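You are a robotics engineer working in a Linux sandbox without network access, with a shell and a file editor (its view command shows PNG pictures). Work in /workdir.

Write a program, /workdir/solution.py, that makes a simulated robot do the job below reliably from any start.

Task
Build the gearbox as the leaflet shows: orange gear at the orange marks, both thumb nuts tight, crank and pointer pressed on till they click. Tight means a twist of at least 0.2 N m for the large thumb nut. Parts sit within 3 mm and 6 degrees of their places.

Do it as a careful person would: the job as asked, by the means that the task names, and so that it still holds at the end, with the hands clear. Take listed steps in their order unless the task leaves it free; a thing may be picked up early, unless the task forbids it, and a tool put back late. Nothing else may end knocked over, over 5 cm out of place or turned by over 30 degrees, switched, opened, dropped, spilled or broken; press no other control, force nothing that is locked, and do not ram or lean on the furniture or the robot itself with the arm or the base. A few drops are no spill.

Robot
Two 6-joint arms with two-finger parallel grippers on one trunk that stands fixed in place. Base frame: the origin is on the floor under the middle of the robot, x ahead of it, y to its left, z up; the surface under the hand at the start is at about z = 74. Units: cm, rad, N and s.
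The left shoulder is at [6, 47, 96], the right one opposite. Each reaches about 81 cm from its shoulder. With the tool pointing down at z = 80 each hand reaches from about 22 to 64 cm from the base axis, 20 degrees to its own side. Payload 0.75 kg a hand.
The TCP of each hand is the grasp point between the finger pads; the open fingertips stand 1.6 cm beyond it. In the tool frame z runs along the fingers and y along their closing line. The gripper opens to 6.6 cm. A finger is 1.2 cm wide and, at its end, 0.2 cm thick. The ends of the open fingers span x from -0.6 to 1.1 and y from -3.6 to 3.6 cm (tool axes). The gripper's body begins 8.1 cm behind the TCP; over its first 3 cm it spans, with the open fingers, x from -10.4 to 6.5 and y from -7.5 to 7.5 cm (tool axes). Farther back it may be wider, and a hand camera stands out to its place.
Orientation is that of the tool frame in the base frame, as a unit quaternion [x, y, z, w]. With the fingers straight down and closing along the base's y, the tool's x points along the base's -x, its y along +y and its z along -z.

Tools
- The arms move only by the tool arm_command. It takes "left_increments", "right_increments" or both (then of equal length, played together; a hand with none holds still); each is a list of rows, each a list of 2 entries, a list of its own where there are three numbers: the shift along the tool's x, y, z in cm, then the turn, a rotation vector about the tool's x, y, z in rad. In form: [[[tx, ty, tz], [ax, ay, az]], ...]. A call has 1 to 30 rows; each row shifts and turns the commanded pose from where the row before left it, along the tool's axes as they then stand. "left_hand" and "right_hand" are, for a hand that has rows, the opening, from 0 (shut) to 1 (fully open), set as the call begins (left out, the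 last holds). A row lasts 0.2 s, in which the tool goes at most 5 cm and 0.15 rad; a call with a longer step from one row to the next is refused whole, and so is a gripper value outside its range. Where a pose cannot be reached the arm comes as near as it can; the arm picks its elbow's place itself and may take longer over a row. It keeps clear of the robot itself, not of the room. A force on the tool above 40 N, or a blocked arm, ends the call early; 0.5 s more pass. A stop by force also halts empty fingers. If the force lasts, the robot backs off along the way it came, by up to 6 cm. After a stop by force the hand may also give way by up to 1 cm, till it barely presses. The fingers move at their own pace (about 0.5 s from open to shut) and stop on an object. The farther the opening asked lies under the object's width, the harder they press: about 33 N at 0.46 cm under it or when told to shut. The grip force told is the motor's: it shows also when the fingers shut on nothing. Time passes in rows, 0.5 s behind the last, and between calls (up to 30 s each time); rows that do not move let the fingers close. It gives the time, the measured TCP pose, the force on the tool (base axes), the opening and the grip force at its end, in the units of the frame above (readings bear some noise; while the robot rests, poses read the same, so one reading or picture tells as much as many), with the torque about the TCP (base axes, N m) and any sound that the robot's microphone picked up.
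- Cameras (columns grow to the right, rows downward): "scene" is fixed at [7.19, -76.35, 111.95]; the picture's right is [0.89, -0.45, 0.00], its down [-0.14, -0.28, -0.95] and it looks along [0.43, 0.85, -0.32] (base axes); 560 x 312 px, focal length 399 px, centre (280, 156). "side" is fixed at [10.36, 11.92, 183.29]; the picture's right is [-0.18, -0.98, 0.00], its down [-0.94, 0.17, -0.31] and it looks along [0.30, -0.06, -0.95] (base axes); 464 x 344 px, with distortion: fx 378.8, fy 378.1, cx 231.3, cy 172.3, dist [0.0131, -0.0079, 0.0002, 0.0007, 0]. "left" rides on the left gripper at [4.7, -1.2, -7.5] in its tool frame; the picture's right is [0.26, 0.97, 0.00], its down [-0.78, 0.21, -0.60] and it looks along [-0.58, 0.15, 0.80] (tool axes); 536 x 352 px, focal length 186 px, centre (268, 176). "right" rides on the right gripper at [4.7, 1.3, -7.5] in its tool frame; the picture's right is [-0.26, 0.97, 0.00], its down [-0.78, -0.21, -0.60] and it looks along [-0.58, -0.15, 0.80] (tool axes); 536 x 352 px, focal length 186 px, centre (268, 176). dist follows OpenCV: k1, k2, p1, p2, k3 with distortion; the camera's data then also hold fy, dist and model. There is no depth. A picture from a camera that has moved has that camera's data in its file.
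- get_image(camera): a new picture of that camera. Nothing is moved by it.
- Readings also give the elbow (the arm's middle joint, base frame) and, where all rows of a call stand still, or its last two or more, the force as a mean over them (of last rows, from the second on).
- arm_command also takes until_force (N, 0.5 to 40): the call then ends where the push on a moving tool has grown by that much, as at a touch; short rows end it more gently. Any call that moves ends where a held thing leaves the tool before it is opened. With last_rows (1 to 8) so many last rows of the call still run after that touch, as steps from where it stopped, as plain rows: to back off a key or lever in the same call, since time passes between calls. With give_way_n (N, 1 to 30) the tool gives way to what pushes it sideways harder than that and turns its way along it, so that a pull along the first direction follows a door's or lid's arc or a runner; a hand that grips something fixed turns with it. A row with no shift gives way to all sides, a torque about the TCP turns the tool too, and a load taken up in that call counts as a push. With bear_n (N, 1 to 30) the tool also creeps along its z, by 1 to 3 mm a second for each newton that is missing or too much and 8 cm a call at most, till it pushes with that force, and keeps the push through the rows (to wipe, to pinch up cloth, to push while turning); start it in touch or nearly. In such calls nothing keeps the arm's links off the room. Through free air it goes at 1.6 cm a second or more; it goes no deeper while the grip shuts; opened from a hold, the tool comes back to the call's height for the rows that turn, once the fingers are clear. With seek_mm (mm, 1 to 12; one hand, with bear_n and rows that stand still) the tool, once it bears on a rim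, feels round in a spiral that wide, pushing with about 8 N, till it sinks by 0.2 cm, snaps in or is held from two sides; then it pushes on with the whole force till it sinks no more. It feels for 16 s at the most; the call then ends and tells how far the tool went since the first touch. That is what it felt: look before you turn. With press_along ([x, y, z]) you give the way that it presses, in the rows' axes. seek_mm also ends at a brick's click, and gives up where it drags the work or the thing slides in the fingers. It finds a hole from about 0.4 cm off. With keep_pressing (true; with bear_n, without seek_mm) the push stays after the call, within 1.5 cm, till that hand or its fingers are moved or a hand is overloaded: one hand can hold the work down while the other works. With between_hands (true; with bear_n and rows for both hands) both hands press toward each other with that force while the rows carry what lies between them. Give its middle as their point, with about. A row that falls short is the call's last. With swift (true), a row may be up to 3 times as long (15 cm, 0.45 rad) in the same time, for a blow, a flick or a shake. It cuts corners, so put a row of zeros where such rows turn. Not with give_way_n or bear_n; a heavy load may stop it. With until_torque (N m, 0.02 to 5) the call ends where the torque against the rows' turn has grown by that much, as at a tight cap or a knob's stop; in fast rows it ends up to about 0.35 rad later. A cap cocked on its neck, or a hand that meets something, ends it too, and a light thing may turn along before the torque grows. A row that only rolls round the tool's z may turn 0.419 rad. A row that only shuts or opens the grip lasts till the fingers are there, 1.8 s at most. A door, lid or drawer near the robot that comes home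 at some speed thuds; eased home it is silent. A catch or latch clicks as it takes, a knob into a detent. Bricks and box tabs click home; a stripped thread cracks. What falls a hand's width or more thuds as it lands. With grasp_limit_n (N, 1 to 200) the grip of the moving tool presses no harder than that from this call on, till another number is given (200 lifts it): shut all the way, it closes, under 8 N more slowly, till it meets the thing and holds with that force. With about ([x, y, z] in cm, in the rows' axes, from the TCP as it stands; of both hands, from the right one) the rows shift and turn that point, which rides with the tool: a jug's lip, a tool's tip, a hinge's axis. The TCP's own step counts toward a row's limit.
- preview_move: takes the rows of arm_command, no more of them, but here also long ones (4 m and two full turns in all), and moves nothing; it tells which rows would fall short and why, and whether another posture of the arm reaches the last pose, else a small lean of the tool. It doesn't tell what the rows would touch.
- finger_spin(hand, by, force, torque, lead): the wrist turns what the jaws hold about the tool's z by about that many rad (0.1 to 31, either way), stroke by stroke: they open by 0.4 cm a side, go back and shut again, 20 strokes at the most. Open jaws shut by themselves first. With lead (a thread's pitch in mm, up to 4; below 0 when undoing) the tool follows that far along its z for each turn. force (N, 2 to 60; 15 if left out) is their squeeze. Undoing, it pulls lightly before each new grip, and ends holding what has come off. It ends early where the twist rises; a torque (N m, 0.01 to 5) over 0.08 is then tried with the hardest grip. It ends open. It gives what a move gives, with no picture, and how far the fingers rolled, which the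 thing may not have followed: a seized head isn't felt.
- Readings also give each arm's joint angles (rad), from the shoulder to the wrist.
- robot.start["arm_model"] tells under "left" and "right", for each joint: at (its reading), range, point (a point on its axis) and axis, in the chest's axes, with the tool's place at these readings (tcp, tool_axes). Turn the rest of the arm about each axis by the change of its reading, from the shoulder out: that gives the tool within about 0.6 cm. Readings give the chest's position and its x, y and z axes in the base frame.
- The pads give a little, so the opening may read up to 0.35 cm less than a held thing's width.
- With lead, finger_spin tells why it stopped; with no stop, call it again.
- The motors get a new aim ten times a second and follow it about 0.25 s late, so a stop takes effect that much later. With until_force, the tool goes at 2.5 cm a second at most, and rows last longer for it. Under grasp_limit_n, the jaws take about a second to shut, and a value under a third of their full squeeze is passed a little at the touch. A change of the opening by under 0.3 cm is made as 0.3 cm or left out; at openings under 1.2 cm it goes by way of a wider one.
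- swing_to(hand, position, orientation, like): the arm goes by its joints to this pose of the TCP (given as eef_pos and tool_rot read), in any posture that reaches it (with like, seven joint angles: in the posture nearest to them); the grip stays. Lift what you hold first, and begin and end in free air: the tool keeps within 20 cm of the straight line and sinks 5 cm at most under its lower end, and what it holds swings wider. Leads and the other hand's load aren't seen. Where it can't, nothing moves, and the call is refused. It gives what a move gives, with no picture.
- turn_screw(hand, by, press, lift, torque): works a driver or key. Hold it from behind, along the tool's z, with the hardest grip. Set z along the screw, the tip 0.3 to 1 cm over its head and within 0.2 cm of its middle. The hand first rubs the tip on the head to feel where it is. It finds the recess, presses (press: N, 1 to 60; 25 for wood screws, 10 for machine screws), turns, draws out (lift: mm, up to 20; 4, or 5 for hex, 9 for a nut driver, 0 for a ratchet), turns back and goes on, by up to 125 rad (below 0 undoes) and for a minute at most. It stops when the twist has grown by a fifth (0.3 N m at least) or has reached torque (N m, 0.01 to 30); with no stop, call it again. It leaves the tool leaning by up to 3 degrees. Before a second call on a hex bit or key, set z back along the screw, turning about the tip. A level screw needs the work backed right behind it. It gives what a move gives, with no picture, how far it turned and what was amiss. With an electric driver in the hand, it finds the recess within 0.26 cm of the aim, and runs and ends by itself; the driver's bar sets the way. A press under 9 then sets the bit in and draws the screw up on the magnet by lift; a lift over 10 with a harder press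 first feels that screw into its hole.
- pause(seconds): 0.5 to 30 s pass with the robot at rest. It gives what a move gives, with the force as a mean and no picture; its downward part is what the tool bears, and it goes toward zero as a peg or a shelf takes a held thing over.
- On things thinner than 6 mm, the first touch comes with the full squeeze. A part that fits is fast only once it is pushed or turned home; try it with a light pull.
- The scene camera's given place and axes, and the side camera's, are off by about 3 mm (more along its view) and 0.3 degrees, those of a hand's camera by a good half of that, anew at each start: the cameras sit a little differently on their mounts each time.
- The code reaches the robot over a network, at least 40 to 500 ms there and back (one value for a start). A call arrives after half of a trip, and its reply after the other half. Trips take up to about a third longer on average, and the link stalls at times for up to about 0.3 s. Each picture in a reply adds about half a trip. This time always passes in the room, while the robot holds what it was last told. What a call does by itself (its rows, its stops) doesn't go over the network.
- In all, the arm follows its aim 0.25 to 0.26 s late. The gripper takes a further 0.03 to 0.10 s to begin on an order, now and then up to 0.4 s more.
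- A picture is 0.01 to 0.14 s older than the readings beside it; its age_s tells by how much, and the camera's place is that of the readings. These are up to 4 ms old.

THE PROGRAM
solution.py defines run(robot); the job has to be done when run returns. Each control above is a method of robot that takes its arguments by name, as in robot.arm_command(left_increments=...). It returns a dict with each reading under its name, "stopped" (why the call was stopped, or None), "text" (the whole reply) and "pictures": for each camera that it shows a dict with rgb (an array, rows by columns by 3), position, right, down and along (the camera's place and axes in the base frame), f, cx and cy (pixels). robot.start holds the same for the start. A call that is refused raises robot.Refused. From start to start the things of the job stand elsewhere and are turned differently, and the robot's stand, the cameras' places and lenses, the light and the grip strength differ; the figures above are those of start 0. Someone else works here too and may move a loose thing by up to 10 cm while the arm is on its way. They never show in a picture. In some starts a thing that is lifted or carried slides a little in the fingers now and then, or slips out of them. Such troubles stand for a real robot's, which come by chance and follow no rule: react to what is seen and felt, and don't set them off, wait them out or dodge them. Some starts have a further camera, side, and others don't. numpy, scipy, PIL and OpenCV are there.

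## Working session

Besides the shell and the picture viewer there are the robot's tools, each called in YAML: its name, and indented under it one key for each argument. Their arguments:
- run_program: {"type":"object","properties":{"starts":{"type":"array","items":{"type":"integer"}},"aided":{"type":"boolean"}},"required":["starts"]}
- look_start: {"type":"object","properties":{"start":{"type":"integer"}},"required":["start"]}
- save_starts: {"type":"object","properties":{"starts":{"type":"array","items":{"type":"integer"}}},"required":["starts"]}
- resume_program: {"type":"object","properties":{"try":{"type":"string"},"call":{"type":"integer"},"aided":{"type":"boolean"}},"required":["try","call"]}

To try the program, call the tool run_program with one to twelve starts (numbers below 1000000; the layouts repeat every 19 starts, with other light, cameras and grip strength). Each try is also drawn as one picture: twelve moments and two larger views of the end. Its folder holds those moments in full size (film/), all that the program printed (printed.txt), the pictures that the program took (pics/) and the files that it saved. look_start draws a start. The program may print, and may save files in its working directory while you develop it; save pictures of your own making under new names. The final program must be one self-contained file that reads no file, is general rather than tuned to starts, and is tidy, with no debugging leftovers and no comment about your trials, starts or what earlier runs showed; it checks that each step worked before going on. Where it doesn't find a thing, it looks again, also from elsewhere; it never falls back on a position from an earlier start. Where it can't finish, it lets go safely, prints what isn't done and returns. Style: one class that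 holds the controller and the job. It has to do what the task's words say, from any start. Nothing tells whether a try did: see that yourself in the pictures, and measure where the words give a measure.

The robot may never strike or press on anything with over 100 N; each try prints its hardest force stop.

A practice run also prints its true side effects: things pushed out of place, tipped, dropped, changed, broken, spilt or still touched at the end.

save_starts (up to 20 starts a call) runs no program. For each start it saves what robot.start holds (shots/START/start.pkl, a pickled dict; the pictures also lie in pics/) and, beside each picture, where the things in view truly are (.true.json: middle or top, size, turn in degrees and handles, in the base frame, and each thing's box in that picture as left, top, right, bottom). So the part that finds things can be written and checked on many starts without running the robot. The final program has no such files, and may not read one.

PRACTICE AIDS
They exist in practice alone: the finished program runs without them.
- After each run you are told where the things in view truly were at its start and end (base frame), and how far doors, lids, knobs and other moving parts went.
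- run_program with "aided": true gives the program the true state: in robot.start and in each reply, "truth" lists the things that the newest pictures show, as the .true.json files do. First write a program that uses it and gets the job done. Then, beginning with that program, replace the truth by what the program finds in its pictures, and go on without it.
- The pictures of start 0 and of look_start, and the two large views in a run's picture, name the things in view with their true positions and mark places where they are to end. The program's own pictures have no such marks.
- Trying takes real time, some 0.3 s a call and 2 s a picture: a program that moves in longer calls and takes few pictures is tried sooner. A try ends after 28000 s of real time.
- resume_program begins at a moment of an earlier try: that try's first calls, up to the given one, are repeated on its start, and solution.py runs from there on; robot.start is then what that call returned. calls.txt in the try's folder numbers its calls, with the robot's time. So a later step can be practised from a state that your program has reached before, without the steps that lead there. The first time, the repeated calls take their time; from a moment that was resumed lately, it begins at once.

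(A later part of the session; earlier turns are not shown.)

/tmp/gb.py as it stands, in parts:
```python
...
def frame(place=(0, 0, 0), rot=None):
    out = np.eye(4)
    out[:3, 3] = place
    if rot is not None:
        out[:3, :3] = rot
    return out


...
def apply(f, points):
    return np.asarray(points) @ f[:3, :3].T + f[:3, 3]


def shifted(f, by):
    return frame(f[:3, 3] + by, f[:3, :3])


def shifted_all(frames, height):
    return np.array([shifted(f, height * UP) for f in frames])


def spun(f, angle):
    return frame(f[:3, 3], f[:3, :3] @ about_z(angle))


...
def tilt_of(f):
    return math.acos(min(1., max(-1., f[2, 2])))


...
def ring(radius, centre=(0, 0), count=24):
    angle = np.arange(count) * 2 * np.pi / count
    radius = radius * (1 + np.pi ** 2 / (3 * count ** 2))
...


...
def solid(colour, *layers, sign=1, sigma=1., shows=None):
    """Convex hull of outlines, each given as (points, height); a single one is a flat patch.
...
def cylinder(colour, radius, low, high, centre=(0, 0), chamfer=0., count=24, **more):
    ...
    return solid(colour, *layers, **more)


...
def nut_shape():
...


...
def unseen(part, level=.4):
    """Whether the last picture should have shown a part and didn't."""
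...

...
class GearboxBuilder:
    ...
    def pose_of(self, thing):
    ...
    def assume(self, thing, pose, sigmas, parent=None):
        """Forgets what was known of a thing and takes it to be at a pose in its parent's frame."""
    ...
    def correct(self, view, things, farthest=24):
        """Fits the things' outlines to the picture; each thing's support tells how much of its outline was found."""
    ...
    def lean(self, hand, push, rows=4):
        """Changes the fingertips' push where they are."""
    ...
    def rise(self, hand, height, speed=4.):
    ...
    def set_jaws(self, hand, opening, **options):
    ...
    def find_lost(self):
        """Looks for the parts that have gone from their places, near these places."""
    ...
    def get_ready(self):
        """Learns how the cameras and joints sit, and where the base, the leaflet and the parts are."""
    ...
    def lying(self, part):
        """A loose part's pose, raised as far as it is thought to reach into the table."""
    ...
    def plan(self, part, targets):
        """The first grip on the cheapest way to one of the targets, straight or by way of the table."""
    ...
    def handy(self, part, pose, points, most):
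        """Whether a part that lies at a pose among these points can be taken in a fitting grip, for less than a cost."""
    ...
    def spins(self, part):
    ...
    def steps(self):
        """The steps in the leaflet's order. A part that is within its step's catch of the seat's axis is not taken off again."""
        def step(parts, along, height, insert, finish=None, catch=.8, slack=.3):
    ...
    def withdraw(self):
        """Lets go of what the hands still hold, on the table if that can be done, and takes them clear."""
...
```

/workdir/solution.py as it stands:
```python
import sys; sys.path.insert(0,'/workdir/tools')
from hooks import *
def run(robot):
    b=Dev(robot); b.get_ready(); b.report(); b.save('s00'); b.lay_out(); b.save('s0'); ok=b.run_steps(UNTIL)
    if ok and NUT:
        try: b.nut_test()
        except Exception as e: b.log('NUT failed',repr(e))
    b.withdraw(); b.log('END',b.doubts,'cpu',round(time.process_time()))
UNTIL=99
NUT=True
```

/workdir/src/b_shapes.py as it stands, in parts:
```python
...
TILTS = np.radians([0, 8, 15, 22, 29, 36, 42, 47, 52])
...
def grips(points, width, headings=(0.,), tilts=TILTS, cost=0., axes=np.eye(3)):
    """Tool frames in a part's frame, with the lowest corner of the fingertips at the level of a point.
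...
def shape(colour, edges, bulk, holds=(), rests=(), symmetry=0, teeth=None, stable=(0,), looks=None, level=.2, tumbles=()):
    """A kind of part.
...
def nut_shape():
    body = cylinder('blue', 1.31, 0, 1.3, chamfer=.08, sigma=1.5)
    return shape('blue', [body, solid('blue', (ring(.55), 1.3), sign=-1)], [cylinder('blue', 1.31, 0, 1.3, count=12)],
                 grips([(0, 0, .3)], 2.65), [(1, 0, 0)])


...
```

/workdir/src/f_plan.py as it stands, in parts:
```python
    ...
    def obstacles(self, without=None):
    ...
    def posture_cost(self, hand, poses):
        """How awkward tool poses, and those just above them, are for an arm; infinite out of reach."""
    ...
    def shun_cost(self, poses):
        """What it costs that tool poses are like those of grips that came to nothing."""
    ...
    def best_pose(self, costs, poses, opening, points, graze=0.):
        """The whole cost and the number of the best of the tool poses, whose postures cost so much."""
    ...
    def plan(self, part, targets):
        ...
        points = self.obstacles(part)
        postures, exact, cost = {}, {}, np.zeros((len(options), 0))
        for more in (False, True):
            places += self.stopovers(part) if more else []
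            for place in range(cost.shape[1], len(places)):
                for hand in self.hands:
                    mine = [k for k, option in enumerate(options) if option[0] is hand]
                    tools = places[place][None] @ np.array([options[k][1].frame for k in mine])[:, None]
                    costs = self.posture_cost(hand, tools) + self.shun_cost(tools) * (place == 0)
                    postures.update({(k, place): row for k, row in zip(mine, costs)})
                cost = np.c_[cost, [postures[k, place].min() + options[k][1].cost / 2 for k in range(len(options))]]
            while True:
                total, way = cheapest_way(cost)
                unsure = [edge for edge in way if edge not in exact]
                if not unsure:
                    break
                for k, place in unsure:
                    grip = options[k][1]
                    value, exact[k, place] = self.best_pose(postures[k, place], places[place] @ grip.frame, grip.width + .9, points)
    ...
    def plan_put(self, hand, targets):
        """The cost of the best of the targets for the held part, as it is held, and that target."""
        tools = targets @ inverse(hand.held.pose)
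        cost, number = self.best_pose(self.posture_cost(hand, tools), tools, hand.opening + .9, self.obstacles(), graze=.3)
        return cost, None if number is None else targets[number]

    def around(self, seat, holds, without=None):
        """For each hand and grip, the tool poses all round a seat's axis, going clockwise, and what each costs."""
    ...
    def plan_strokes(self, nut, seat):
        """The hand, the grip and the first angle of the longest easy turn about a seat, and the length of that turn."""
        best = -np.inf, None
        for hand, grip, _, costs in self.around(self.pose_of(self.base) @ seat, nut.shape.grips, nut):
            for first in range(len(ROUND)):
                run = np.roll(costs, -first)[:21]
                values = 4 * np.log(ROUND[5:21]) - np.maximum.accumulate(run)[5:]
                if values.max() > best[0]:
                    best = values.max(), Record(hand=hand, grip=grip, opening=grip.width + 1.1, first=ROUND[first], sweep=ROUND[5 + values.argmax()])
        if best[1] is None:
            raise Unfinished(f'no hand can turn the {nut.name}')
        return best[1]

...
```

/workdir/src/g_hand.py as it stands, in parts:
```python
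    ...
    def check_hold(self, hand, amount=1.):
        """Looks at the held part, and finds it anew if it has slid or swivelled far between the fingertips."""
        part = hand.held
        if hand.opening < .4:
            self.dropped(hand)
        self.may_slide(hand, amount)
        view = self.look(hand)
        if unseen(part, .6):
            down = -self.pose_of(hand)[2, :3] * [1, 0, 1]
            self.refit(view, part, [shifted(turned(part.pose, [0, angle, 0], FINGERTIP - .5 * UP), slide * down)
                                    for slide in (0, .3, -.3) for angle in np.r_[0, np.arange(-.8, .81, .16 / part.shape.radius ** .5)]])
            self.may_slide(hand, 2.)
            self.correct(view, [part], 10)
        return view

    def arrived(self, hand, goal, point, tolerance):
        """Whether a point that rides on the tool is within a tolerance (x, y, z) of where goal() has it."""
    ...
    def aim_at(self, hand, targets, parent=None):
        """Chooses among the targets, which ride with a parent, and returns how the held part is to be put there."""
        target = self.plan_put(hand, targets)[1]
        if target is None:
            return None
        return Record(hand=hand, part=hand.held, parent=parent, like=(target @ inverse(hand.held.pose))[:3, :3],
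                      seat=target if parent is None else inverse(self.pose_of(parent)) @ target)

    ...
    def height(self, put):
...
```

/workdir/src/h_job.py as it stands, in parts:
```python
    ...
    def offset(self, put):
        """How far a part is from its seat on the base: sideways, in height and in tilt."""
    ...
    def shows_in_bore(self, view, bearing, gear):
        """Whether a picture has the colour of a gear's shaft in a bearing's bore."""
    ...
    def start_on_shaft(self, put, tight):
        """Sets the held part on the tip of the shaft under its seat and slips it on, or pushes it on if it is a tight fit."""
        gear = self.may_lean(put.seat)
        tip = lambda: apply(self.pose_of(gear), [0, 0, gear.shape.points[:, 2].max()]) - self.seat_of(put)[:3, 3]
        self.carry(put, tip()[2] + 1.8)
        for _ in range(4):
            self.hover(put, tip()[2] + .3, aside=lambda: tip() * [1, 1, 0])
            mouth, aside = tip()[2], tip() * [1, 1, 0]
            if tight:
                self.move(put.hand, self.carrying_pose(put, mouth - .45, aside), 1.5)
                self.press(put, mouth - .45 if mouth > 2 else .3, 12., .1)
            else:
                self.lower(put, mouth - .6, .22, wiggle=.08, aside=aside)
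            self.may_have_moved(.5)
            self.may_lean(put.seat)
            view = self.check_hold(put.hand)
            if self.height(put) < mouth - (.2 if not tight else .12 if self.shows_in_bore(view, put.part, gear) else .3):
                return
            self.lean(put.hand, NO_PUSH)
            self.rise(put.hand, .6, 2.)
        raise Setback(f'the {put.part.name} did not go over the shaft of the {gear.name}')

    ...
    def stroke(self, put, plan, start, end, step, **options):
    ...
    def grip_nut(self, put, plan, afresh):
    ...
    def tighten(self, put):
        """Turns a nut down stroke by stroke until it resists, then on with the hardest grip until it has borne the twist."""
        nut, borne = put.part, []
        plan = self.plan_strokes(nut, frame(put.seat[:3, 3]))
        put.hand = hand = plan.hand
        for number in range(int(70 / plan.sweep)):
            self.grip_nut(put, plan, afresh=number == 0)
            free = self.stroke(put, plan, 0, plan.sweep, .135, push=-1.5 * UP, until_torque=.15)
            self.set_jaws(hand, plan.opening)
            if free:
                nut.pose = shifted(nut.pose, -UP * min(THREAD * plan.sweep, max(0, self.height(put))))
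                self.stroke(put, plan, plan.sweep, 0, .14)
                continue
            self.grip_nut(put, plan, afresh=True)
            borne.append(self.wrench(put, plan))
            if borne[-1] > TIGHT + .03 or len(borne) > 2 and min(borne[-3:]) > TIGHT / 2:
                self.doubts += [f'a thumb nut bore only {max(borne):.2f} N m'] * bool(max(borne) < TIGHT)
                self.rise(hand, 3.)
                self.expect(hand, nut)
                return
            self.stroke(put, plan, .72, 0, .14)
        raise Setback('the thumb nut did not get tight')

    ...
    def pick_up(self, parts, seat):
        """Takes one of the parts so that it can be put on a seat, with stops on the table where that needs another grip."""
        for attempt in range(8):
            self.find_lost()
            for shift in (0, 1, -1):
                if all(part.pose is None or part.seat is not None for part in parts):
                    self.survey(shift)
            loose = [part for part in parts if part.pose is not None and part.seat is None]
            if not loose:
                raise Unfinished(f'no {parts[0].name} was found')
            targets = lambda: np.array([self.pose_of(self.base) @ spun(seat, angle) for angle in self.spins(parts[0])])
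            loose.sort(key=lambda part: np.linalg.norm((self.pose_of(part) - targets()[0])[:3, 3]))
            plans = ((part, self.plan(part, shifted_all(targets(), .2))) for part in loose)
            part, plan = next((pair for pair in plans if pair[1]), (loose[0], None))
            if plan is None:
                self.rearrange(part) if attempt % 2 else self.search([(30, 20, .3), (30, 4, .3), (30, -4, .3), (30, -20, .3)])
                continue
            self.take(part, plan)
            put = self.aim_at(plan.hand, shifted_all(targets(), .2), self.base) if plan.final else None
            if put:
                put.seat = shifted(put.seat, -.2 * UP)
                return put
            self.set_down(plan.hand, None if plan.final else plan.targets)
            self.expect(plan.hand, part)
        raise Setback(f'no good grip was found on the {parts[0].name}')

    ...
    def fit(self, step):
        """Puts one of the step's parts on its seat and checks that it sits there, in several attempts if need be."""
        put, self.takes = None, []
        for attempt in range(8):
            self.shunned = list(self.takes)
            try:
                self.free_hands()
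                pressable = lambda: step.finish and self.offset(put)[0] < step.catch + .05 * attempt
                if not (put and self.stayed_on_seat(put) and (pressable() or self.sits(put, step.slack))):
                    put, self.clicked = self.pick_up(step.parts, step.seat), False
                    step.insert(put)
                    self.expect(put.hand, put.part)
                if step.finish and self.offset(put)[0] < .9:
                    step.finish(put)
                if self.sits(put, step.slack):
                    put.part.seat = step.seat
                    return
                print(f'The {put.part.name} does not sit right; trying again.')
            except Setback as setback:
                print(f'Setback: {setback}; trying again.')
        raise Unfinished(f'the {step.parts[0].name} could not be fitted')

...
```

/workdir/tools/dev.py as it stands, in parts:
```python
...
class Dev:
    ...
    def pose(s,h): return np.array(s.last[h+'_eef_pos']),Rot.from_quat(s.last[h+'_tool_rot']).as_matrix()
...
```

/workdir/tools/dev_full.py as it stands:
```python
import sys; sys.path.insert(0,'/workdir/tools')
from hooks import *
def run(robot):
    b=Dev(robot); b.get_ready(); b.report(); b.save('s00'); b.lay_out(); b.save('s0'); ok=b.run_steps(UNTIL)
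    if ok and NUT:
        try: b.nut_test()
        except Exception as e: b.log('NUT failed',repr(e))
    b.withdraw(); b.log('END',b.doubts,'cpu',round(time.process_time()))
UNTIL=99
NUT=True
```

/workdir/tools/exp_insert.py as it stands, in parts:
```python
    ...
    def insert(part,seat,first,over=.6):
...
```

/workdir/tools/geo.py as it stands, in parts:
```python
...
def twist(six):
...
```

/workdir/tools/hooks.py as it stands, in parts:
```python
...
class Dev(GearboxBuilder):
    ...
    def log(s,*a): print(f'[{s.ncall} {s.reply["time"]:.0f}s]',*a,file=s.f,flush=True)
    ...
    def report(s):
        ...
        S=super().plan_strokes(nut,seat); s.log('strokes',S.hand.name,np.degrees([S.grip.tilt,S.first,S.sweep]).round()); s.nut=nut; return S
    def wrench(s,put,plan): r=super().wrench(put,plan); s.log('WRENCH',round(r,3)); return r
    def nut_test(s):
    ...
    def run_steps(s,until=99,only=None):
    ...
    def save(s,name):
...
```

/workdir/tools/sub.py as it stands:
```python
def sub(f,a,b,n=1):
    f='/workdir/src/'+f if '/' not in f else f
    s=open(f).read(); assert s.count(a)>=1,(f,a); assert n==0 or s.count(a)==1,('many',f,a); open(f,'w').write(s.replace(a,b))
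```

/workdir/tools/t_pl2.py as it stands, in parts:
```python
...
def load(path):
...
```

```bash
cd /workdir; cat src/e_find.py
```

```text
    # ------------------------------------------------------------ finding

    def ground(self, view, pixel, level):
        """Where a pixel's ray meets a level."""
        camera = view.camera
        ray = camera[:3, :3] @ np.r_[(pixel - view.centre) / view.f, 1]
        return camera[:3, 3] + ray * (level - camera[2, 3]) / min(ray[2], -1e-3)

    def known_pixels(self, view, without=None):
        """For each pixel the number of the colour that known parts should give it."""
        out = np.zeros(view.free.shape, np.uint8)
        for part in self.in_view(view, 70.):
            if without is None or without is not part and without is not part.parent:
                drawn = paint(view, part.shape.looks, inverse(view.camera) @ self.pose_of(part), out.shape)
                out[drawn > 0] = drawn[drawn > 0]
        return out

    def in_range(self, view, place):
        """Whether a place is over the table, not behind the leaflet, and seen near and steeply enough to tell things apart."""
        ray = view.camera[:3, 3] - place
        if self.leaflet is not None:
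            eye, point = apply(inverse(self.leaflet), [view.camera[:3, 3], place])
            if point[2] < 0 < eye[2] and abs(eye[0] + (point - eye)[0] * eye[2] / (eye - point)[2]) < LEAFLET[0] / 2 + 2:
                return False
        return np.linalg.norm(ray) < min(46, 1.75 * ray[2]) and (AREA[0] < place[:2]).all() and (place[:2] < AREA[1]).all()

    def blobs(self, view, kind):
        """Windows on the patches of a part's colour that no known part accounts for; notes which pixels can tell."""
        known = self.known_pixels(view, self.base if kind is self.base.shape else None)
        view.usable = (view.free > 0) & ~grown((known > 0) & ((known != COLOURS.index('dark')) | (kind.colour == 'dark')), 3)
        for colour in {'yellow', 'green', 'blue', 'orange', 'white' if kind is self.base.shape else 'blue'}:
            if all(part.shows != colour for part in kind.looks):
                view.usable &= ~view.masks[colour][0]
        floor = view.masks['wood'][0] | view.masks['pale' if kind.colour in ('dark', 'white') else 'grey'][0] | grown(known, 2)
        found = []
        for mask in view.masks[kind.colour]:
            mask = mask & view.usable
            joined = cv2.morphologyEx(mask.astype(np.uint8), cv2.MORPH_CLOSE if kind.colour == 'seal' else cv2.MORPH_OPEN, np.ones((2, 2)))
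            _, labels, boxes, middles = cv2.connectedComponentsWithStats(joined)
            for label in np.flatnonzero(boxes[1:, 4] > 25) + 1:
                place = self.ground(view, middles[label], kind.level + .7)
                seen = apply(inverse(view.camera), place)
                size = 2 * kind.radius * view.f / seen[2]
                if not (self.in_range(view, place) and .25 < boxes[label, 2:4].max() / size < 2.4):
                    continue
                blob = filled(grown(labels == label, 1) & mask, kind.colour == 'seal') & view.usable
                around = grown(blob, 6) & ~grown(blob, 3) & (view.free > 0)
                if floor[around].sum() < .55 * around.sum():
                    continue
                width = min(1.1 * boxes[label, 2:4].max() + size, 700)
                zoom, corner = 90 / width, middles[label] - width / 2
                cut = lambda picture: cv2.warpAffine(picture.astype(np.float32), np.c_[zoom * np.eye(2), (.5 - corner) * zoom - .5], (90, 90))
                others = {COLOURS.index(part.shows): cut(view.masks[part.shows][0]) for part in kind.looks
                          if part.shows not in (None, kind.colour)}
                found.append(Record(view=view, corner=corner, zoom=zoom, mask=cut(blob), usable=cut(view.usable) > .5, others=others,
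                                    place=place, pixel=middles[label], middle=middle_of(cut(blob)),
                                    whole=(view.free[grown(blob, 2)] > 0).all() and not (blob[0].any() or blob[:, [0, -1]].any())))
        return found

    def likeness(self, kind, blob, pose):
        """How well a part at a pose covers a blob, and how far the blob's middle lies from that of its picture."""
        drawn = paint(blob.view, kind.looks, inverse(blob.view.camera) @ pose, blob.mask.shape, blob.corner, blob.zoom)
        own = drawn == COLOURS.index(kind.colour)
        seen = own & blob.usable
        if not seen.any():
            return 0., np.zeros(2)
        both = blob.mask[seen].sum()
        value = both / (max(seen.sum(), .6 * own.sum()) + blob.mask.sum() - both)
        for number, mask in blob.others.items():
            patch = (drawn == number) & blob.usable
            value *= .7 + .3 * (mask[patch].sum() + 3) / (patch.sum() + 5)
        return value, (blob.middle - middle_of(seen)) / blob.zoom

    def guesses(self, kind, blob):
        """For each way that a part can lie, the two poses that look most like a blob."""
        found, steps = [], 48 if kind.radius > 8 else 20
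        for number, rest in enumerate(kind.rests):
            trials = []
            for step in range(1 if abs(rest[2, 2]) > .99 and not kind.symmetry else steps // (kind.symmetry or 1)):
                pose = self.resting(kind, about_z(2 * np.pi * step / steps) @ rest, blob.place, kind.level)
                for _ in range(3):
                    value, miss = self.likeness(kind, blob, pose)
                    pose = shifted(pose, blob.place - self.ground(blob.view, blob.pixel - miss, kind.level + .7))
                    if value < .1:
                        break
                trials.append(Record(value=value - .05 * (number > 0), pose=pose, centre=apply(pose, kind.centre),
                                     upright=number == 0, view=blob.view))
            found += sorted(trials, key=lambda trial: -trial.value)[:2]
        return sorted(found, key=lambda trial: -trial.value)

    def candidates(self, views, kind):
        """Where the pictures show something like a part of this kind that isn't known, the likeliest first."""
        found = [self.guesses(kind, blob)[0] for view in views for blob in self.blobs(view, kind)]
        found, places = sorted((one for one in found if one.value > .45), key=lambda one: -one.value), []
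        for one in found:
            near = [place for place in places if np.linalg.norm((place.centre - one.centre)[:2]) < max(2.6, kind.radius)]
            if not near:
                one.values = {}
                places.append(one)
            (near or [one])[0].values.setdefault(id(one.view), one.value - .45)
        return sorted(places, key=lambda place: -sum(list(place.values.values())[:3]))

    def votes(self, kind, pose, views, slack):
        """For each picture that can tell, how well it shows the part at a pose or within the slack of it, and its blob."""
        found = []
        for view in views:
            to_camera = inverse(view.camera) @ pose
            centre = apply(to_camera, kind.centre)
            if centre[2] < 5:
                continue
            pixel, scale, trials = project(view, centre[None])[0], centre[2] / view.f, []
            for blob in view.blobs:
                if np.linalg.norm(blob.pixel - pixel) * scale < .8 * kind.radius + 2 * slack:
                    shift = view.camera[:3, :2] @ self.likeness(kind, blob, pose)[1] * scale
                    value = self.likeness(kind, blob, shifted(pose, shift))[0] * math.exp(-.15 * shift @ shift / slack ** 2)
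                    trials.append((value, blob))
            if trials:
                value, blob = max(trials, key=lambda trial: trial[0])
                found.append((max(value, .25), 1. if blob.whole else .4, blob))
            elif (pick(view.usable.view(np.uint8), project(view, apply(to_camera, kind.points[::7]))[None], 0) > 0).mean() > .9:
                found.append((.25, .5, None))
        return found

    def recognise(self, views, kind, slack):
        """The poses in which the pictures agree that a part of this kind lies that isn't known, the likeliest first."""
        for view in views:
            view.blobs = self.blobs(view, kind)

        def score(pose):
            votes = sorted(vote[:2] for vote in self.votes(kind, pose, views, slack))
            votes = np.array(votes[len(votes) > 2:] + [(.4, .2)])
            lowest = apply(pose, kind.points)[:, 2].min() - kind.level
            return votes[:, 0] @ votes[:, 1] / votes[:, 1].sum() - .06 * max(0, abs(lowest) - .3) ** 2 / slack

        ways = .2 * math.sqrt(kind.radius) * np.eye(3)[:2 if kind is self.base.shape else 3]
        slides = [lambda pose, size, way=way: shifted(pose, size * way) for way in ways]
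        turns = [lambda pose, size, axis=axis: turned(pose, size * axis, apply(pose, kind.centre)) for axis in .2 * np.eye(3)]
        left, found = sorted((blob for view in views for blob in view.blobs), key=lambda blob: (not blob.whole, blob.zoom)), []
        while left:
            starts = [(score(one.pose) - .03 * (not one.upright), one) for one in self.guesses(kind, left.pop(0)) if one.value > .35]
            trials = []
            for value, one in sorted(starts, key=lambda start: -start[0])[:4]:
                if value > max(.36, max(start[0] for start in starts) - .12):
                    value, pose = climb(score, one.pose, slides + turns[2:])
                    trials.append(Record(value=value - .03 * (not one.upright), pose=pose, rests=True))
                    if kind is not self.base.shape and .45 < value < .8:
                        value, pose = climb(score, pose, slides + turns)
                        trials.append(Record(value=value - .09, pose=pose, rests=False))
            best = max(trials, key=lambda trial: trial.value, default=None)
            if best and best.value > (.38 if kind is self.base.shape else .48):
                seen = [blob for value, _, blob in self.votes(kind, best.pose, views, slack) if value > .5]
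                best.centre, best.views = apply(best.pose, kind.centre), len(seen)
                found.append(best)
                if best.value > .62:
                    left = [blob for blob in left if not any(blob.view is other.view and np.linalg.norm(blob.pixel - other.pixel) < 8 for other in seen)]
        return apart(sorted(found, key=lambda one: -(one.value - .4) * min(one.views, 4) ** .5), max(2, .8 * kind.radius))

    def bores(self, view):
        """The round dark spots in a picture that could top a standing sleeve: their places, and how well its outline fits."""
        cell, size = .125, 560
        corner = np.r_[view.camera[:2, 3] - cell * size / 2, TABLE + 5.2]
        lens = np.array([[view.f, 0, view.centre[0]], [0, view.f, view.centre[1]], [0, 0, 1]])
        plane = lens @ (inverse(view.camera) @ frame(corner, cell * np.eye(3)))[:3, [0, 1, 3]]
        usable = (view.free > 0) & ~grown(self.known_pixels(view), 2) & view.masks['dull'][0]
        darkness, usable = (cv2.warpPerspective(picture.astype(np.float32), plane, (size, size), flags=cv2.WARP_INVERSE_MAP | cv2.INTER_LINEAR)
                            for picture in (view.maps['dark'], usable))
        rim = cv2.circle(np.zeros((11, 11), np.uint8), (5, 5), 5, 1)
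        depth = (cv2.blur(darkness, (5, 5)) - cv2.dilate(darkness, rim)) * (cv2.blur(usable, (5, 5)) > .6)
        rows, columns = np.nonzero((depth > .12) & (depth == cv2.dilate(depth, np.ones((9, 9), np.uint8))))
        found = []
        for place in corner + cell * np.c_[columns, rows, 0 * rows]:
            to_camera = inverse(view.camera) @ frame(place - 5 * UP)
            if self.in_range(view, place):
                value = outline_match(view, outline(view, self.sleeves[0].shape.edges[:1], to_camera, 1.5), to_camera, 3)
                found += [Record(place=place, value=value, eye=view.camera[:3, 3])] * bool(value > .4)
        return found

    def standing(self, views, kind, slack):
        """The poses in which the pictures agree that the bore of a standing sleeve shows, the likeliest first."""
        spots, found = [view.bores for view in views if kind is self.sleeves[0].shape], []
        for place in (spot.place for seen in spots for spot in seen):
            away = lambda spot: np.linalg.norm(spot.place - place)
            near = [spot for spot in (min(seen, key=away) for seen in spots if seen) if away(spot) < 3 * slack]
            rays = np.array([(spot.place - spot.eye) / np.linalg.norm(spot.place - spot.eye) for spot in near])
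            across = np.eye(3) - rays[:, None] * rays[..., None]
            gaps = np.array([spot.place - place for spot in near])[..., None]
            shift = np.linalg.solve(across.sum(0) + np.diag([0, 0, 2 * slack]), (across @ gaps).sum(0))
            agree = np.exp(-.5 * np.square(across @ (gaps - shift) / slack).sum((1, 2)))
            pose = frame(place + shift[:, 0] - 5 * UP)
            found.append(Record(value=agree @ [spot.value ** 2 for spot in near] - shift[2, 0] ** 2, views=len(near),
                                pose=pose, centre=apply(pose, kind.centre), rests=True))
        return apart(sorted((one for one in found if one.value > .3), key=lambda one: -one.value), 1.5)

    def sight(self, view, part, pose):
        """Takes a recognised pose as a rough measurement, and fits the outline from there."""
        ray = (pose - self.pose_of(view.hand.camera))[:3, 3]
        self.pin(part, view.hand.camera, pose, [.15, .15, 1., .1, .1, .05], aligning(UP, ray / np.linalg.norm(ray)))
        self.correct(view, [part], 5)

    def map_table(self, view):
        """Notes for each square centimetre of the table that is in sight whether it shows wood or something pale."""
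        seen = apply(inverse(view.camera), GRID)
        near = np.flatnonzero((seen[:, 2] > 5) & (np.linalg.norm(seen, axis=1) < 55))
        pixels = np.round(project(view, seen[near])).astype(int)
        inside = (pixels >= 0).all(1) & (pixels < view.free.shape[::-1]).all(1)
        near, (u, v) = near[inside], pixels[inside].T
        clear = (view.free[v, u] > 0) & ~grown(self.known_pixels(view), 3)[v, u]
        near, u, v = near[clear], u[clear], v[clear]
        self.wood[near] += .5 * (2. * view.masks['wood'][0][v, u] - 1 - self.wood[near])
        self.paper[near] += .5 * (view.masks['pale'][0][v, u] - self.paper[near])

    def on_table(self, values, points):
        """What a map of the table holds at these points."""
        cells = np.clip(np.round(points[..., :2] - AREA[0]).astype(int), 0, AREA[1] - AREA[0] - 1)
        return values.reshape(AREA[1] - AREA[0])[cells[..., 0], cells[..., 1]]

    def vacate(self, part):
        """Takes it that a part leaves bare table behind, unless its patch on the map is as large as a tray."""
        patches = cv2.connectedComponents((self.wood.reshape(AREA[1] - AREA[0]) < .4).astype(np.uint8))[1].ravel()
        for patch in set(self.on_table(patches, apply(self.pose_of(part), part.shape.cloud))) - {0}:
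            if np.sum(patches == patch) < 130:
                self.wood[patches == patch] = .6

    def find_leaflet(self):
        """Finds the leaflet's lower edge, behind the base, with wood before it and paper behind it."""
        along = np.arange(-20, 21, 2.)
        strips = [np.array([(x, y) for x in depths for y in ys]) for depths, ys in (
            ((-2, -1), along), ((1, 2), along), ((1, 2, 3), (-24, -23, 23, 24)))]
        places = self.pose_of(self.base)[:2, 3] + np.mgrid[10:34:.5, -18:18].reshape(2, -1).T
        best = 0.
        for heading in np.radians(np.arange(-40, 41, 2)):
            before, behind, beside = (places[:, None] + strip @ about_z(heading)[:2, :2].T for strip in strips)
            scores = self.on_table(self.wood, before).mean(1) + self.on_table(self.paper - self.wood, behind).mean(1) / 2
            scores += .3 * self.on_table(self.wood, beside).mean(1)
            if scores.max() > best:
                best, place, yaw = scores.max(), places[scores.argmax()], heading
        if best > .9:
            self.leaflet = frame([*place, TABLE], about_z(yaw) @ about_y(LEAFLET_LEAN) @ np.array([[0, 0, -1], [-1, 0, 0], [0, 1, 0]]))

    def face(self, hand, target, distance, heading=0., tilt=0.):
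        self.travel(hand, self.clear_pose(hand, self.viewing(hand, target, distance, heading, tilt)), None if hand.held else WIDEST)

    def view_of(self, hand, target, distance, heading=0., tilt=0.):
        for _ in range(2):
            self.face(hand, target, distance, heading, tilt)
            view = self.look(hand)
            if not self.base_moved(hand):
                break
        self.map_table(view)
        view.bores = self.bores(view)
        return view

    def look_again(self, hand, part):
        """Looks at a part on the base from another side, which tells its height from its distance."""
        place = self.pose_of(part)[:3, 3]
        sight = lambda pose: unit(apply(pose, hand.camera.pose[:3, 3]) - place)
        before = sight(self.pose_of(hand))
        ray = before @ self.pose_of(self.base)[:3, :3]
        self.cov[part.at, part.at][:3, :3] += np.outer(ray, ray) * .3 ** 2
        self.view_of(hand, place, 17., *min(SIDES, key=lambda side: sight(self.viewing(hand, place, 17., *side)) @ before))

    def base_moved(self, hand):
        """Makes sure of the base if the last picture didn't show it where it was, and tells whether that was needed."""
        if not unseen(self.base):
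            return False
        self.face(hand, self.base.pose[:3, 3], 28., .4)
        self.look(hand)
        if unseen(self.base, .55):
            self.may_have_moved(40.)
            self.find_base(hand)
        return True

    def find_base(self, hand):
        """Finds the base in this hand's pictures, however far it or the arm is from where it was thought to be."""
        spots = [] if self.base.pose is None else [self.base.pose[:2, 3]]
        for x, y in spots + [(47, 0), (52, 12), (40, 12), (40, -12), (52, -12), (30, 0)]:
            self.face(hand, np.array([x, y, TABLE]), 31., .6)
            view = self.photograph(hand)
            for found in self.recognise([view], self.base.shape, 1.)[:1]:
                if self.base.pose is None:
                    self.assume(self.base, found.pose, [4, 4, .01, .001, .001, .3])
                self.sight(view, self.base, found.pose)
                if (self.base.support or 0) > .6:
                    return
                self.may_have_moved(40.)
        raise Unfinished('the base was not found')

    def missing(self, kind=None):
        return [part for part in self.parts if part.pose is None and (kind is None or part.shape is kind)]

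    def lose(self, part):
        self.vacate(part)
        part.last, part.pose, part.parent, part.seat = apply(self.pose_of(part), part.shape.centre), None, None, None

    def inspect(self, kind, place, shift=0.):
        """Looks at a place closely from several sides, and takes over the parts of a kind that it recognises."""
        hand, views = self.hands[int(place[1] < 0)], []
        for heading, tilt in ((.6, .45), (-.6, .25), (0, -.15), (1.2, .55)):
            views.append(self.view_of(hand, place, 21., heading + .3 * shift, tilt - .2 * shift))
            if len(views) > 1 and self.adopt(views, kind, place):
                return

    def adopt(self, views, kind, place):
        """Takes over the parts of a kind that the pictures agree on. True if one of them is near the place."""
        found = [one for one in self.standing(views, kind, .35) if one.value > .65 and one.views > 1]
        found = found or [one for one in self.recognise(views, kind, .4) if one.value > .55 and one.views > 1]
        there = False
        for part, one in zip(self.missing(kind), found):
            tilt, supports = .03 if one.rests and not kind.teeth else .12, []
            self.assume(part, one.pose, [.25, .25, .25, tilt, tilt, .1])
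            for view in views:
                self.set_joints(view.hand, view.joints)
                self.correct(view, [part], 7)
                supports.append(.6 if part.support is None else part.support)
            part.found = one
            if min(one.value, .8) + np.mean(sorted(supports)[-2:]) < 1.25:
                part.pose = None
            there |= part.pose is not None and np.linalg.norm(one.centre - place) < kind.radius + 2
        return there

    def search(self, spots, views=(), shift=0.):
        """Takes pictures of spots on the table, each from a heading, and inspects what looks like a missing part."""
        views = list(views)
        for x, y, heading in spots:
            hand = self.hands[int(y < 0)]
            views.append(self.view_of(hand, np.array([x, y, TABLE]), 31., heading))
            del views[-1].maps, views[-1].rgb
        for kind in {id(part.shape): part.shape for part in self.missing()}.values():
            most = len(self.missing(kind)) + 3
            for place in self.standing(views, kind, .7)[:most] + self.candidates(views, kind)[:most]:
                known = [apply(self.pose_of(part), part.shape.centre) for part in self.parts if part.pose is not None]
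                if self.missing(kind) and np.linalg.norm(known - place.centre, axis=1).min() > 2:
                    self.inspect(kind, place.centre, shift)

    def survey(self, shift=0., views=()):
        spots = [(30, 8, .4), (46, 22, 0), (62, 22, 0), (66, 40, 0), (56, 58, .3), (45, 42, 0), (34, 58, .2), (24, 46, 0), (28, 32, .3)]
        self.search([(x + 5 * shift, y + 4 * shift if side > 0 else min(8 - y, -2) - 4 * shift, heading + .4 * shift)
                     for side in (1, -1) for x, y, heading in spots], views, shift)

    def find_lost(self):
        """Looks for the parts that have gone from their places, near these places."""
        for part in self.missing():
            for reach in (0, 9):
                if part.pose is None and part.last is not None:
                    x, y = np.clip(part.last[:2], (24, -55), (66, 65))
                    self.search([(x - reach, y, .5), (x + reach, y, -.3), (x, y - reach, 0), (x, y + reach, .5)][:4 if reach else 2])
            part.last = None

    def get_ready(self):
        """Learns how the cameras and joints sit, and where the base, the leaflet and the parts are."""
        views = []
        for hand in self.hands:
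            self.park(hand)
            self.fit_mount(hand)
        for hand in self.hands[::-1]:
            self.find_base(hand)
            place = self.base.pose[:3, 3].copy()
            for ahead, distance, heading, tilt in ((14, 31, .6, .35), (0, 25, .9, .1), (0, 25, 0, 0), (0, 25, .5, .6)):
                views.append(self.view_of(hand, place + [ahead, 0, 0], distance, heading, tilt))
                del views[-1].maps, views[-1].rgb
                if ahead:
                    self.find_leaflet()
        self.survey(views=views)
        self.find_leaflet()
```

```bash
cd /workdir; rm -rf src_bak_1106; cp -r src src_bak_1900; cd tools; cat > /tmp/e.py <<'E'
import sys; sys.path.insert(0,'/workdir/tools')
from sub import sub
sub('b_shapes.py',"""    return shape('blue', [body, solid('blue', (ring(.55), 1.3), sign=-1)], [cylinder('blue', 1.31, 0, 1.3, count=12)],
                 grips([(0, 0, .3)], 2.65), [(1, 0, 0)])""",
"""    holds = grips([(0, 0, .3)], 2.65) + grips([(0, 0, -1.)], 2.65, tilts=np.radians([-42, -38, 38, 42, 47, 52]), axes=DOWN)
    return shape('blue', [body, solid('blue', (ring(.55), 1.3), sign=-1)], [cylinder('blue', 1.31, 0, 1.3, count=12)],
                 holds, [(1, 0, 0)], stable=(0, 1))""")
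sub('f_plan.py',"self.around(self.pose_of(self.base) @ seat, nut.shape.grips, nut)","self.around(self.pose_of(self.base) @ seat, nut.shape.grips[:len(TILTS)], nut)")
E
python /tmp/e.py; cat t_pl2.py; ls ../runs/0[34]*/s16.pkl | wc -l
```

```text
from hooks import *
def load(path):
    b=GearboxBuilder.__new__(GearboxBuilder); b.__dict__.update(pickle.load(open(path,'rb'))); return b
def why(b,p,poses,label):
    pts=b.obstacles(p)
    for hand in b.hands:
        nfin=0; nok=0; best=np.inf; dmin=99
        for g in p.shape.grips:
            T=poses@g.frame; c=b.posture_cost(hand,T); nfin+=np.isfinite(c).sum(); dmin=min(dmin,joints_for(hand.shoulder,T)[1].min())
            v,_=b.best_pose(c,T,g.width+.9,pts); nok+=np.isfinite(v); best=min(best,v)
        print('  ',label,hand.name,'posture ok',nfin,'contact ok',nok,'best',round(best,2),'dmin',round(dmin,1))
if __name__=='__main__':
  for a in sys.argv[1:]:
    run,k=a.split(':'); k=int(k); b=load(glob.glob(f'/workdir/runs/*{run}/s{k}.pkl')[-1]); st=b.steps()[k]
    for p in [p for p in st.parts if p.seat is None and p.pose is not None]:
        T=shifted_all(np.array([b.pose_of(b.base)@spun(st.seat,a) for a in b.spins(p)]),.2)
        print(a,p.name,b.pose_of(p)[:3,3].round(1),round(np.degrees(tilt_of(p.pose))),'target',T[0,:3,3].round(1),'leaflet',b.leaflet[:2,3].round(1),b.leaflet[:2,2].round(2))
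        t=time.time(); P=b.plan(p,T); print('  plan',P and (P.hand.name,round(P.cost,1),P.final),round(time.time()-t,1))
        why(b,p,b.alike(p,b.pose_of(p)),'take'); why(b,p,T,'put'); print('   stopovers',len(b.stopovers(p)))
19
```

```bash
cd /workdir/tools; cat > t_flip.py <<'E'
from t_pl2 import *
seen=set()
for f in sorted(glob.glob('/workdir/runs/0[34]*/s1[45].pkl'),reverse=True):
    st=int(f.split('start')[1].split('/')[0])
    if st%19 in seen: continue
    seen.add(st%19)
    for k in (15,16):
        b=load(f); kind=nut_shape()
        for n in b.nuts: n.shape=kind
        nut=b.nuts[0]; step=b.steps()[k]
        b.assume(nut,step.seat@frame([0,0,1.3],DOWN),np.zeros(6),b.base); b.shunned=[]
        out=[]; t=time.time()
        for _ in range(5):
            T=shifted_all(np.array([b.pose_of(b.base)@spun(step.seat,a) for a in b.spins(nut)]),.2)
            P=b.plan(nut,T)
            if P is None: out.append('NONE'); break
            out.append(f'{P.hand.name[0]} {P.cost:.1f} g{np.degrees(P.grip.tilt):.0f}{"f"*(P.grip.frame[2,2]>0)} ->{P.targets[0][:3,3].round().astype(int)} {np.degrees(tilt_of(P.targets[0])):.0f}')
            if P.final: break
            b.assume(nut,P.targets[0],np.zeros(6))
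        print(st,st%19,k,' | '.join(out),round(time.time()-t))
E
timeout 560 python t_flip.py
```

```text
Traceback (most recent call last):
  File "/workdir/tools/t_flip.py", line 17, in <module>
    out.append(f'{P.hand.name[0]} {P.cost:.1f} g{np.degrees(P.grip.tilt):.0f}{"f"*(P.grip.frame[2,2]>0)} ->{P.targets[0][:3,3].round().astype(int)} {np.degrees(tilt_of(P.targets[0])):.0f}')
                                                                              ~~~^^~~~~~~~~~~~~~~~~~~~~
TypeError: can't multiply sequence by non-int of type 'numpy.bool'
```

```bash
cd /workdir/tools; sed -i 's/"f"\*(P.grip.frame\[2,2\]>0)/"f"*int(P.grip.frame[2,2]>0)/' t_flip.py; timeout 570 python t_flip.py
```

```text
132 18 15 l 12.1 g52f ->[27 37 75] 90 | l 4.7 g52 ->[50 11 82] 0 2
132 18 16 r 12.0 g52f ->[ 32 -29  75] 90 | r 4.7 g52 ->[49 -9 82] 0 2
131 17 15 l 11.9 g52f ->[27 37 75] 90 | l 4.7 g52 ->[50 14 82] 0 2
131 17 16 l 11.6 g52f ->[27 37 75] 90 | l 4.5 g52 ->[46 -6 82] 0 2
127 13 15 r 11.9 g52f ->[ 32 -21  75] 90 | r 4.8 g52 ->[42  5 82] 0 2
127 13 16 r 12.4 g52f ->[ 32 -23  75] 90 | r 4.7 g52 ->[ 45 -16  82] 0 2
125 11 15 l 12.4 g52f ->[37 25 75] 90 | l 4.7 g52 ->[57 19 82] 0 2
125 11 16 r 11.8 g52f ->[ 32 -35  75] 90 | r 4.7 g52 ->[51  0 82] 0 2
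124 10 15 l 12.3 g-42f ->[32 45 75] 90 | l 4.8 g52 ->[43 24 82] 0 2
124 10 16 r 11.8 g52f ->[ 32 -35  75] 90 | r 4.6 g52 ->[46  4 82] 0 3
122 8 15 r 11.8 g52f ->[ 32 -29  75] 90 | r 4.4 g52 ->[49  9 82] 0 2
122 8 16 r 12.0 g52f ->[ 32 -29  75] 90 | r 4.7 g52 ->[ 51 -12  82] 0 2
121 7 15 r 11.5 g52f ->[ 32 -35  75] 90 | r 4.5 g52 ->[47  9 82] 0 2
121 7 16 r 12.1 g52f ->[ 32 -35  75] 90 | r 4.7 g52 ->[ 54 -10  82] 0 2
120 6 15 l 12.0 g52f ->[32 43 75] 90 | l 4.8 g52 ->[52 26 82] 0 2
120 6 16 r 11.7 g52f ->[ 32 -35  75] 90 | r 4.5 g52 ->[52  5 82] 0 2
119 5 15 l 12.1 g52f ->[27 39 75] 90 | l 4.8 g52 ->[46 11 82] 0 2
119 5 16 l 12.0 g52f ->[27 37 75] 90 | l 4.5 g52 ->[45 -9 82] 0 2
118 4 15 l 12.2 g52f ->[27 37 75] 90 | l 4.7 g52 ->[45 17 82] 0 2
118 4 16 l 11.7 g52f ->[27 37 75] 90 | l 4.6 g52 ->[45 -4 82] 0 2
117 3 15 l 12.2 g52f ->[32 43 75] 90 | l 4.8 g52 ->[51 15 82] 0 2
117 3 16 l 11.8 g52f ->[32 43 75] 90 | l 4.7 g52 ->[45 -4 82] 0 2
116 2 15 l 12.2 g52f ->[27 37 75] 90 | l 4.7 g52 ->[48 10 82] 0 2
116 2 16 r 12.0 g52f ->[ 32 -35  75] 90 | r 4.7 g52 ->[ 49 -10  82] 0 2
115 1 15 l 12.3 g52f ->[27 37 75] 90 | l 4.7 g52 ->[44 17 82] 0 2
115 1 16 l 12.0 g52f ->[27 37 75] 90 | l 4.6 g52 ->[47 -3 82] 0 3
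114 0 15 l 12.4 g52f ->[27 37 75] 90 | l 4.7 g52 ->[42 14 82] 0 2
114 0 16 r 12.1 g52f ->[ 37 -41  75] 90 | r 4.6 g52 ->[45 -6 82] 0 2
111 16 15 l 12.4 g52f ->[32 43 75] 90 | l 4.8 g52 ->[46 21 82] 0 1
111 16 16 l 11.8 g52f ->[32 43 75] 90 | l 4.7 g52 ->[47  0 82] 0 1
110 15 15 l 12.0 g52f ->[27 37 75] 90 | l 4.7 g52 ->[50 13 82] 0 2
110 15 16 l 11.8 g52f ->[27 37 75] 90 | l 4.5 g52 ->[48 -7 82] 0 2
109 14 15 r 12.0 g52f ->[ 32 -35  75] 90 | r 4.7 g52 ->[44 13 82] 0 2
109 14 16 r 12.2 g52f ->[ 32 -35  75] 90 | r 4.8 g52 ->[44 -8 82] 0 2
107 12 15 l 12.0 g52f ->[32 31 75] 90 | l 4.7 g52 ->[52 15 82] 0 1
107 12 16 r 11.9 g52f ->[ 32 -35  75] 90 | r 4.7 g52 ->[52 -5 82] 0 1
104 9 15 r 11.8 g52f ->[ 32 -35  75] 90 | r 4.6 g52 ->[45  4 82] 0 2
104 9 16 r 12.2 g52f ->[ 32 -35  75] 90 | r 4.8 g52 ->[ 45 -17  82] 0 2
```

```bash
cd /workdir/tools; cat > /tmp/e.py <<'E'
import sys; sys.path.insert(0,'/workdir/tools')
from sub import sub
sub('g_hand.py',"""            down = -self.pose_of(hand)[2, :3] * [1, 0, 1]
""","""            pose, support, down = part.pose, part.support, -self.pose_of(hand)[2, :3] * [1, 0, 1]
""")
sub('g_hand.py',"""            self.correct(view, [part], 10)
        return view""","""            self.correct(view, [part], 10)
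            if unseen(part, min(.7, support + .3)):
                part.pose, part.support = pose, support
        return view""")
sub('h_job.py',"""            if self.height(put) < mouth - (.2 if not tight else .12 if self.shows_in_bore(view, put.part, gear) else .3):
                return
            self.lean(put.hand, NO_PUSH)
            self.rise(put.hand, .6, 2.)
""","""            entered = self.height(put) < mouth - (.2 if not tight else .12 if self.shows_in_bore(view, put.part, gear) else .3)
            if entered and not unseen(put.part, .35):
                return
            self.lean(put.hand, NO_PUSH)
            self.rise(put.hand, .6 + entered, 2.)
            if unseen(put.part, .35):
                break
""")
sub('h_job.py',"""        \"\"\"Turns a nut down stroke by stroke until it resists, then on with the hardest grip until it has borne the twist.\"\"\"
        nut, borne = put.part, []
""","""        \"\"\"Turns a nut down stroke by stroke until it resists, then on with the hardest grip until it has borne the twist.

        A nut that has slid down its stud and spins freely there has not taken the thread, and is taken to be upside down.
        \"\"\"
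        nut, borne, heights = put.part, [], []
""")
sub('h_job.py',"""            self.grip_nut(put, plan, afresh=number == 0)
            free = self.stroke(put, plan, 0, plan.sweep, .135, push=-1.5 * UP, until_torque=.15)
            self.set_jaws(hand, plan.opening)
""","""            self.grip_nut(put, plan, afresh=number == 0)
            heights.append(self.height(put))
            free = self.stroke(put, plan, 0, plan.sweep, .135, push=-1.5 * UP, until_torque=.15)
            self.set_jaws(hand, plan.opening)
            if free and number * plan.sweep > 13 and np.mean(heights[:2]) < .35:
                self.rise(hand, 3.)
                nut.pose = nut.pose @ frame(1.3 * UP, DOWN)
                return
""")
sub('h_job.py',"""                print(f'The {put.part.name} does not sit right; trying again.')
""","""                print(f'The {put.part.name} does not sit right; trying again.')
                put = put if self.offset(put)[2] < 2 else None
""")
sub('h_job.py',"""                put.seat = shifted(put.seat, -.2 * UP)
""","""                put.seat = shifted(put.seat, -.2 * UP)
                self.takes.append(put.like)
""")
sub('f_plan.py',"""        cost, number = self.best_pose(self.posture_cost(hand, tools), tools, hand.opening + .9, self.obstacles(), graze=.3)
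        return cost, None if number is None else targets[number]""","""        costs = self.posture_cost(hand, tools) + self.shun_cost(tools)
        number = self.best_pose(costs, tools, hand.opening + .9, self.obstacles(), graze=.3)[1]
        return None if number is None else targets[number]""")
sub('f_plan.py',"The cost of the best of the targets for the held part, as it is held, and that target.","The best of the targets for the held part, as it is held.")
sub('g_hand.py',"self.plan_put(hand, targets)[1]","self.plan_put(hand, targets)")
E
python /tmp/e.py; grep -n "plan_put" ../src/*.py; for f in ../runs/0{39,40}_start*/log.txt; do grep -B3 -E "BORE|RELEASE (pointer|crank)" $f | grep look | grep -oE "(bear|poin|cran):[0-9.]+" ; done | sort | uniq -c
```

```text
../src/f_plan.py:168:    def plan_put(self, hand, targets):
../src/g_hand.py:104:        target = self.plan_put(hand, targets)
      1 bear:0.2
      1 bear:0.3
      1 bear:0.5
      1 bear:0.6
      2 bear:0.7
     46 bear:1.0
      1 cran:0.5
      1 cran:0.6
      1 cran:0.7
      8 cran:0.8
      3 cran:0.9
      2 poin:0.7
      7 poin:0.8
      4 poin:0.9
      4 poin:1.0
```

```bash
cd /workdir/tools; sed -i 's/^NUT=True/NUT=False/' dev_full.py; python - <<'E'
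from sub import sub
sub('/workdir/tools/hooks.py',"""    def wrench(s,put,plan):""","""    def grip_nut(s,put,plan,afresh): super().grip_nut(put,plan,afresh); s.log('NUTH',round(s.height(put),2),put.part.support and round(put.part.support,2))
    def wrench(s,put,plan):""")
E
cat > dev_nut.py <<'E'
import sys; sys.path.insert(0,'/workdir/tools')
from hooks import *
class T(Dev):
    built=False
    def may_lean(s,seat): pass
    def obstacles(s,without=None):
        P=super().obstacles(without)
        if not s.built: return P
        S=s.steps(); return np.vstack([P]+[apply(s.pose_of(s.base)@S[k].seat,S[k].parts[0].shape.cloud) for k in (4,5,6,7,11,12,13,14)])
    def fit_bridge(s,put):
        g=s.gears; s.gears=[]
        try: super().fit_bridge(put)
        finally: s.gears=g
def run(robot):
    b=T(robot); b.get_ready(); b.report(); b.save('s0')
    if b.run_steps(only=[8,9,10]):
        b.built=True; b.find_lost()
        N=sorted([n for n in b.nuts if n.pose is not None],key=lambda n:b.handy(n,b.lying(n),b.obstacles(n),3.),reverse=True)
        for n in b.nuts:
            if n is not N[0]: n.seat=frame([0,0,50])
        N[0].pose=N[0].pose@frame(1.3*UP,DOWN); b.run_steps(only=[15])
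    b.withdraw(); b.log('END',b.doubts,'cpu',round(time.process_time()))
E
cp dev_nut.py ../solution.py; python -c "import hooks"
```

```text
(no output)
```

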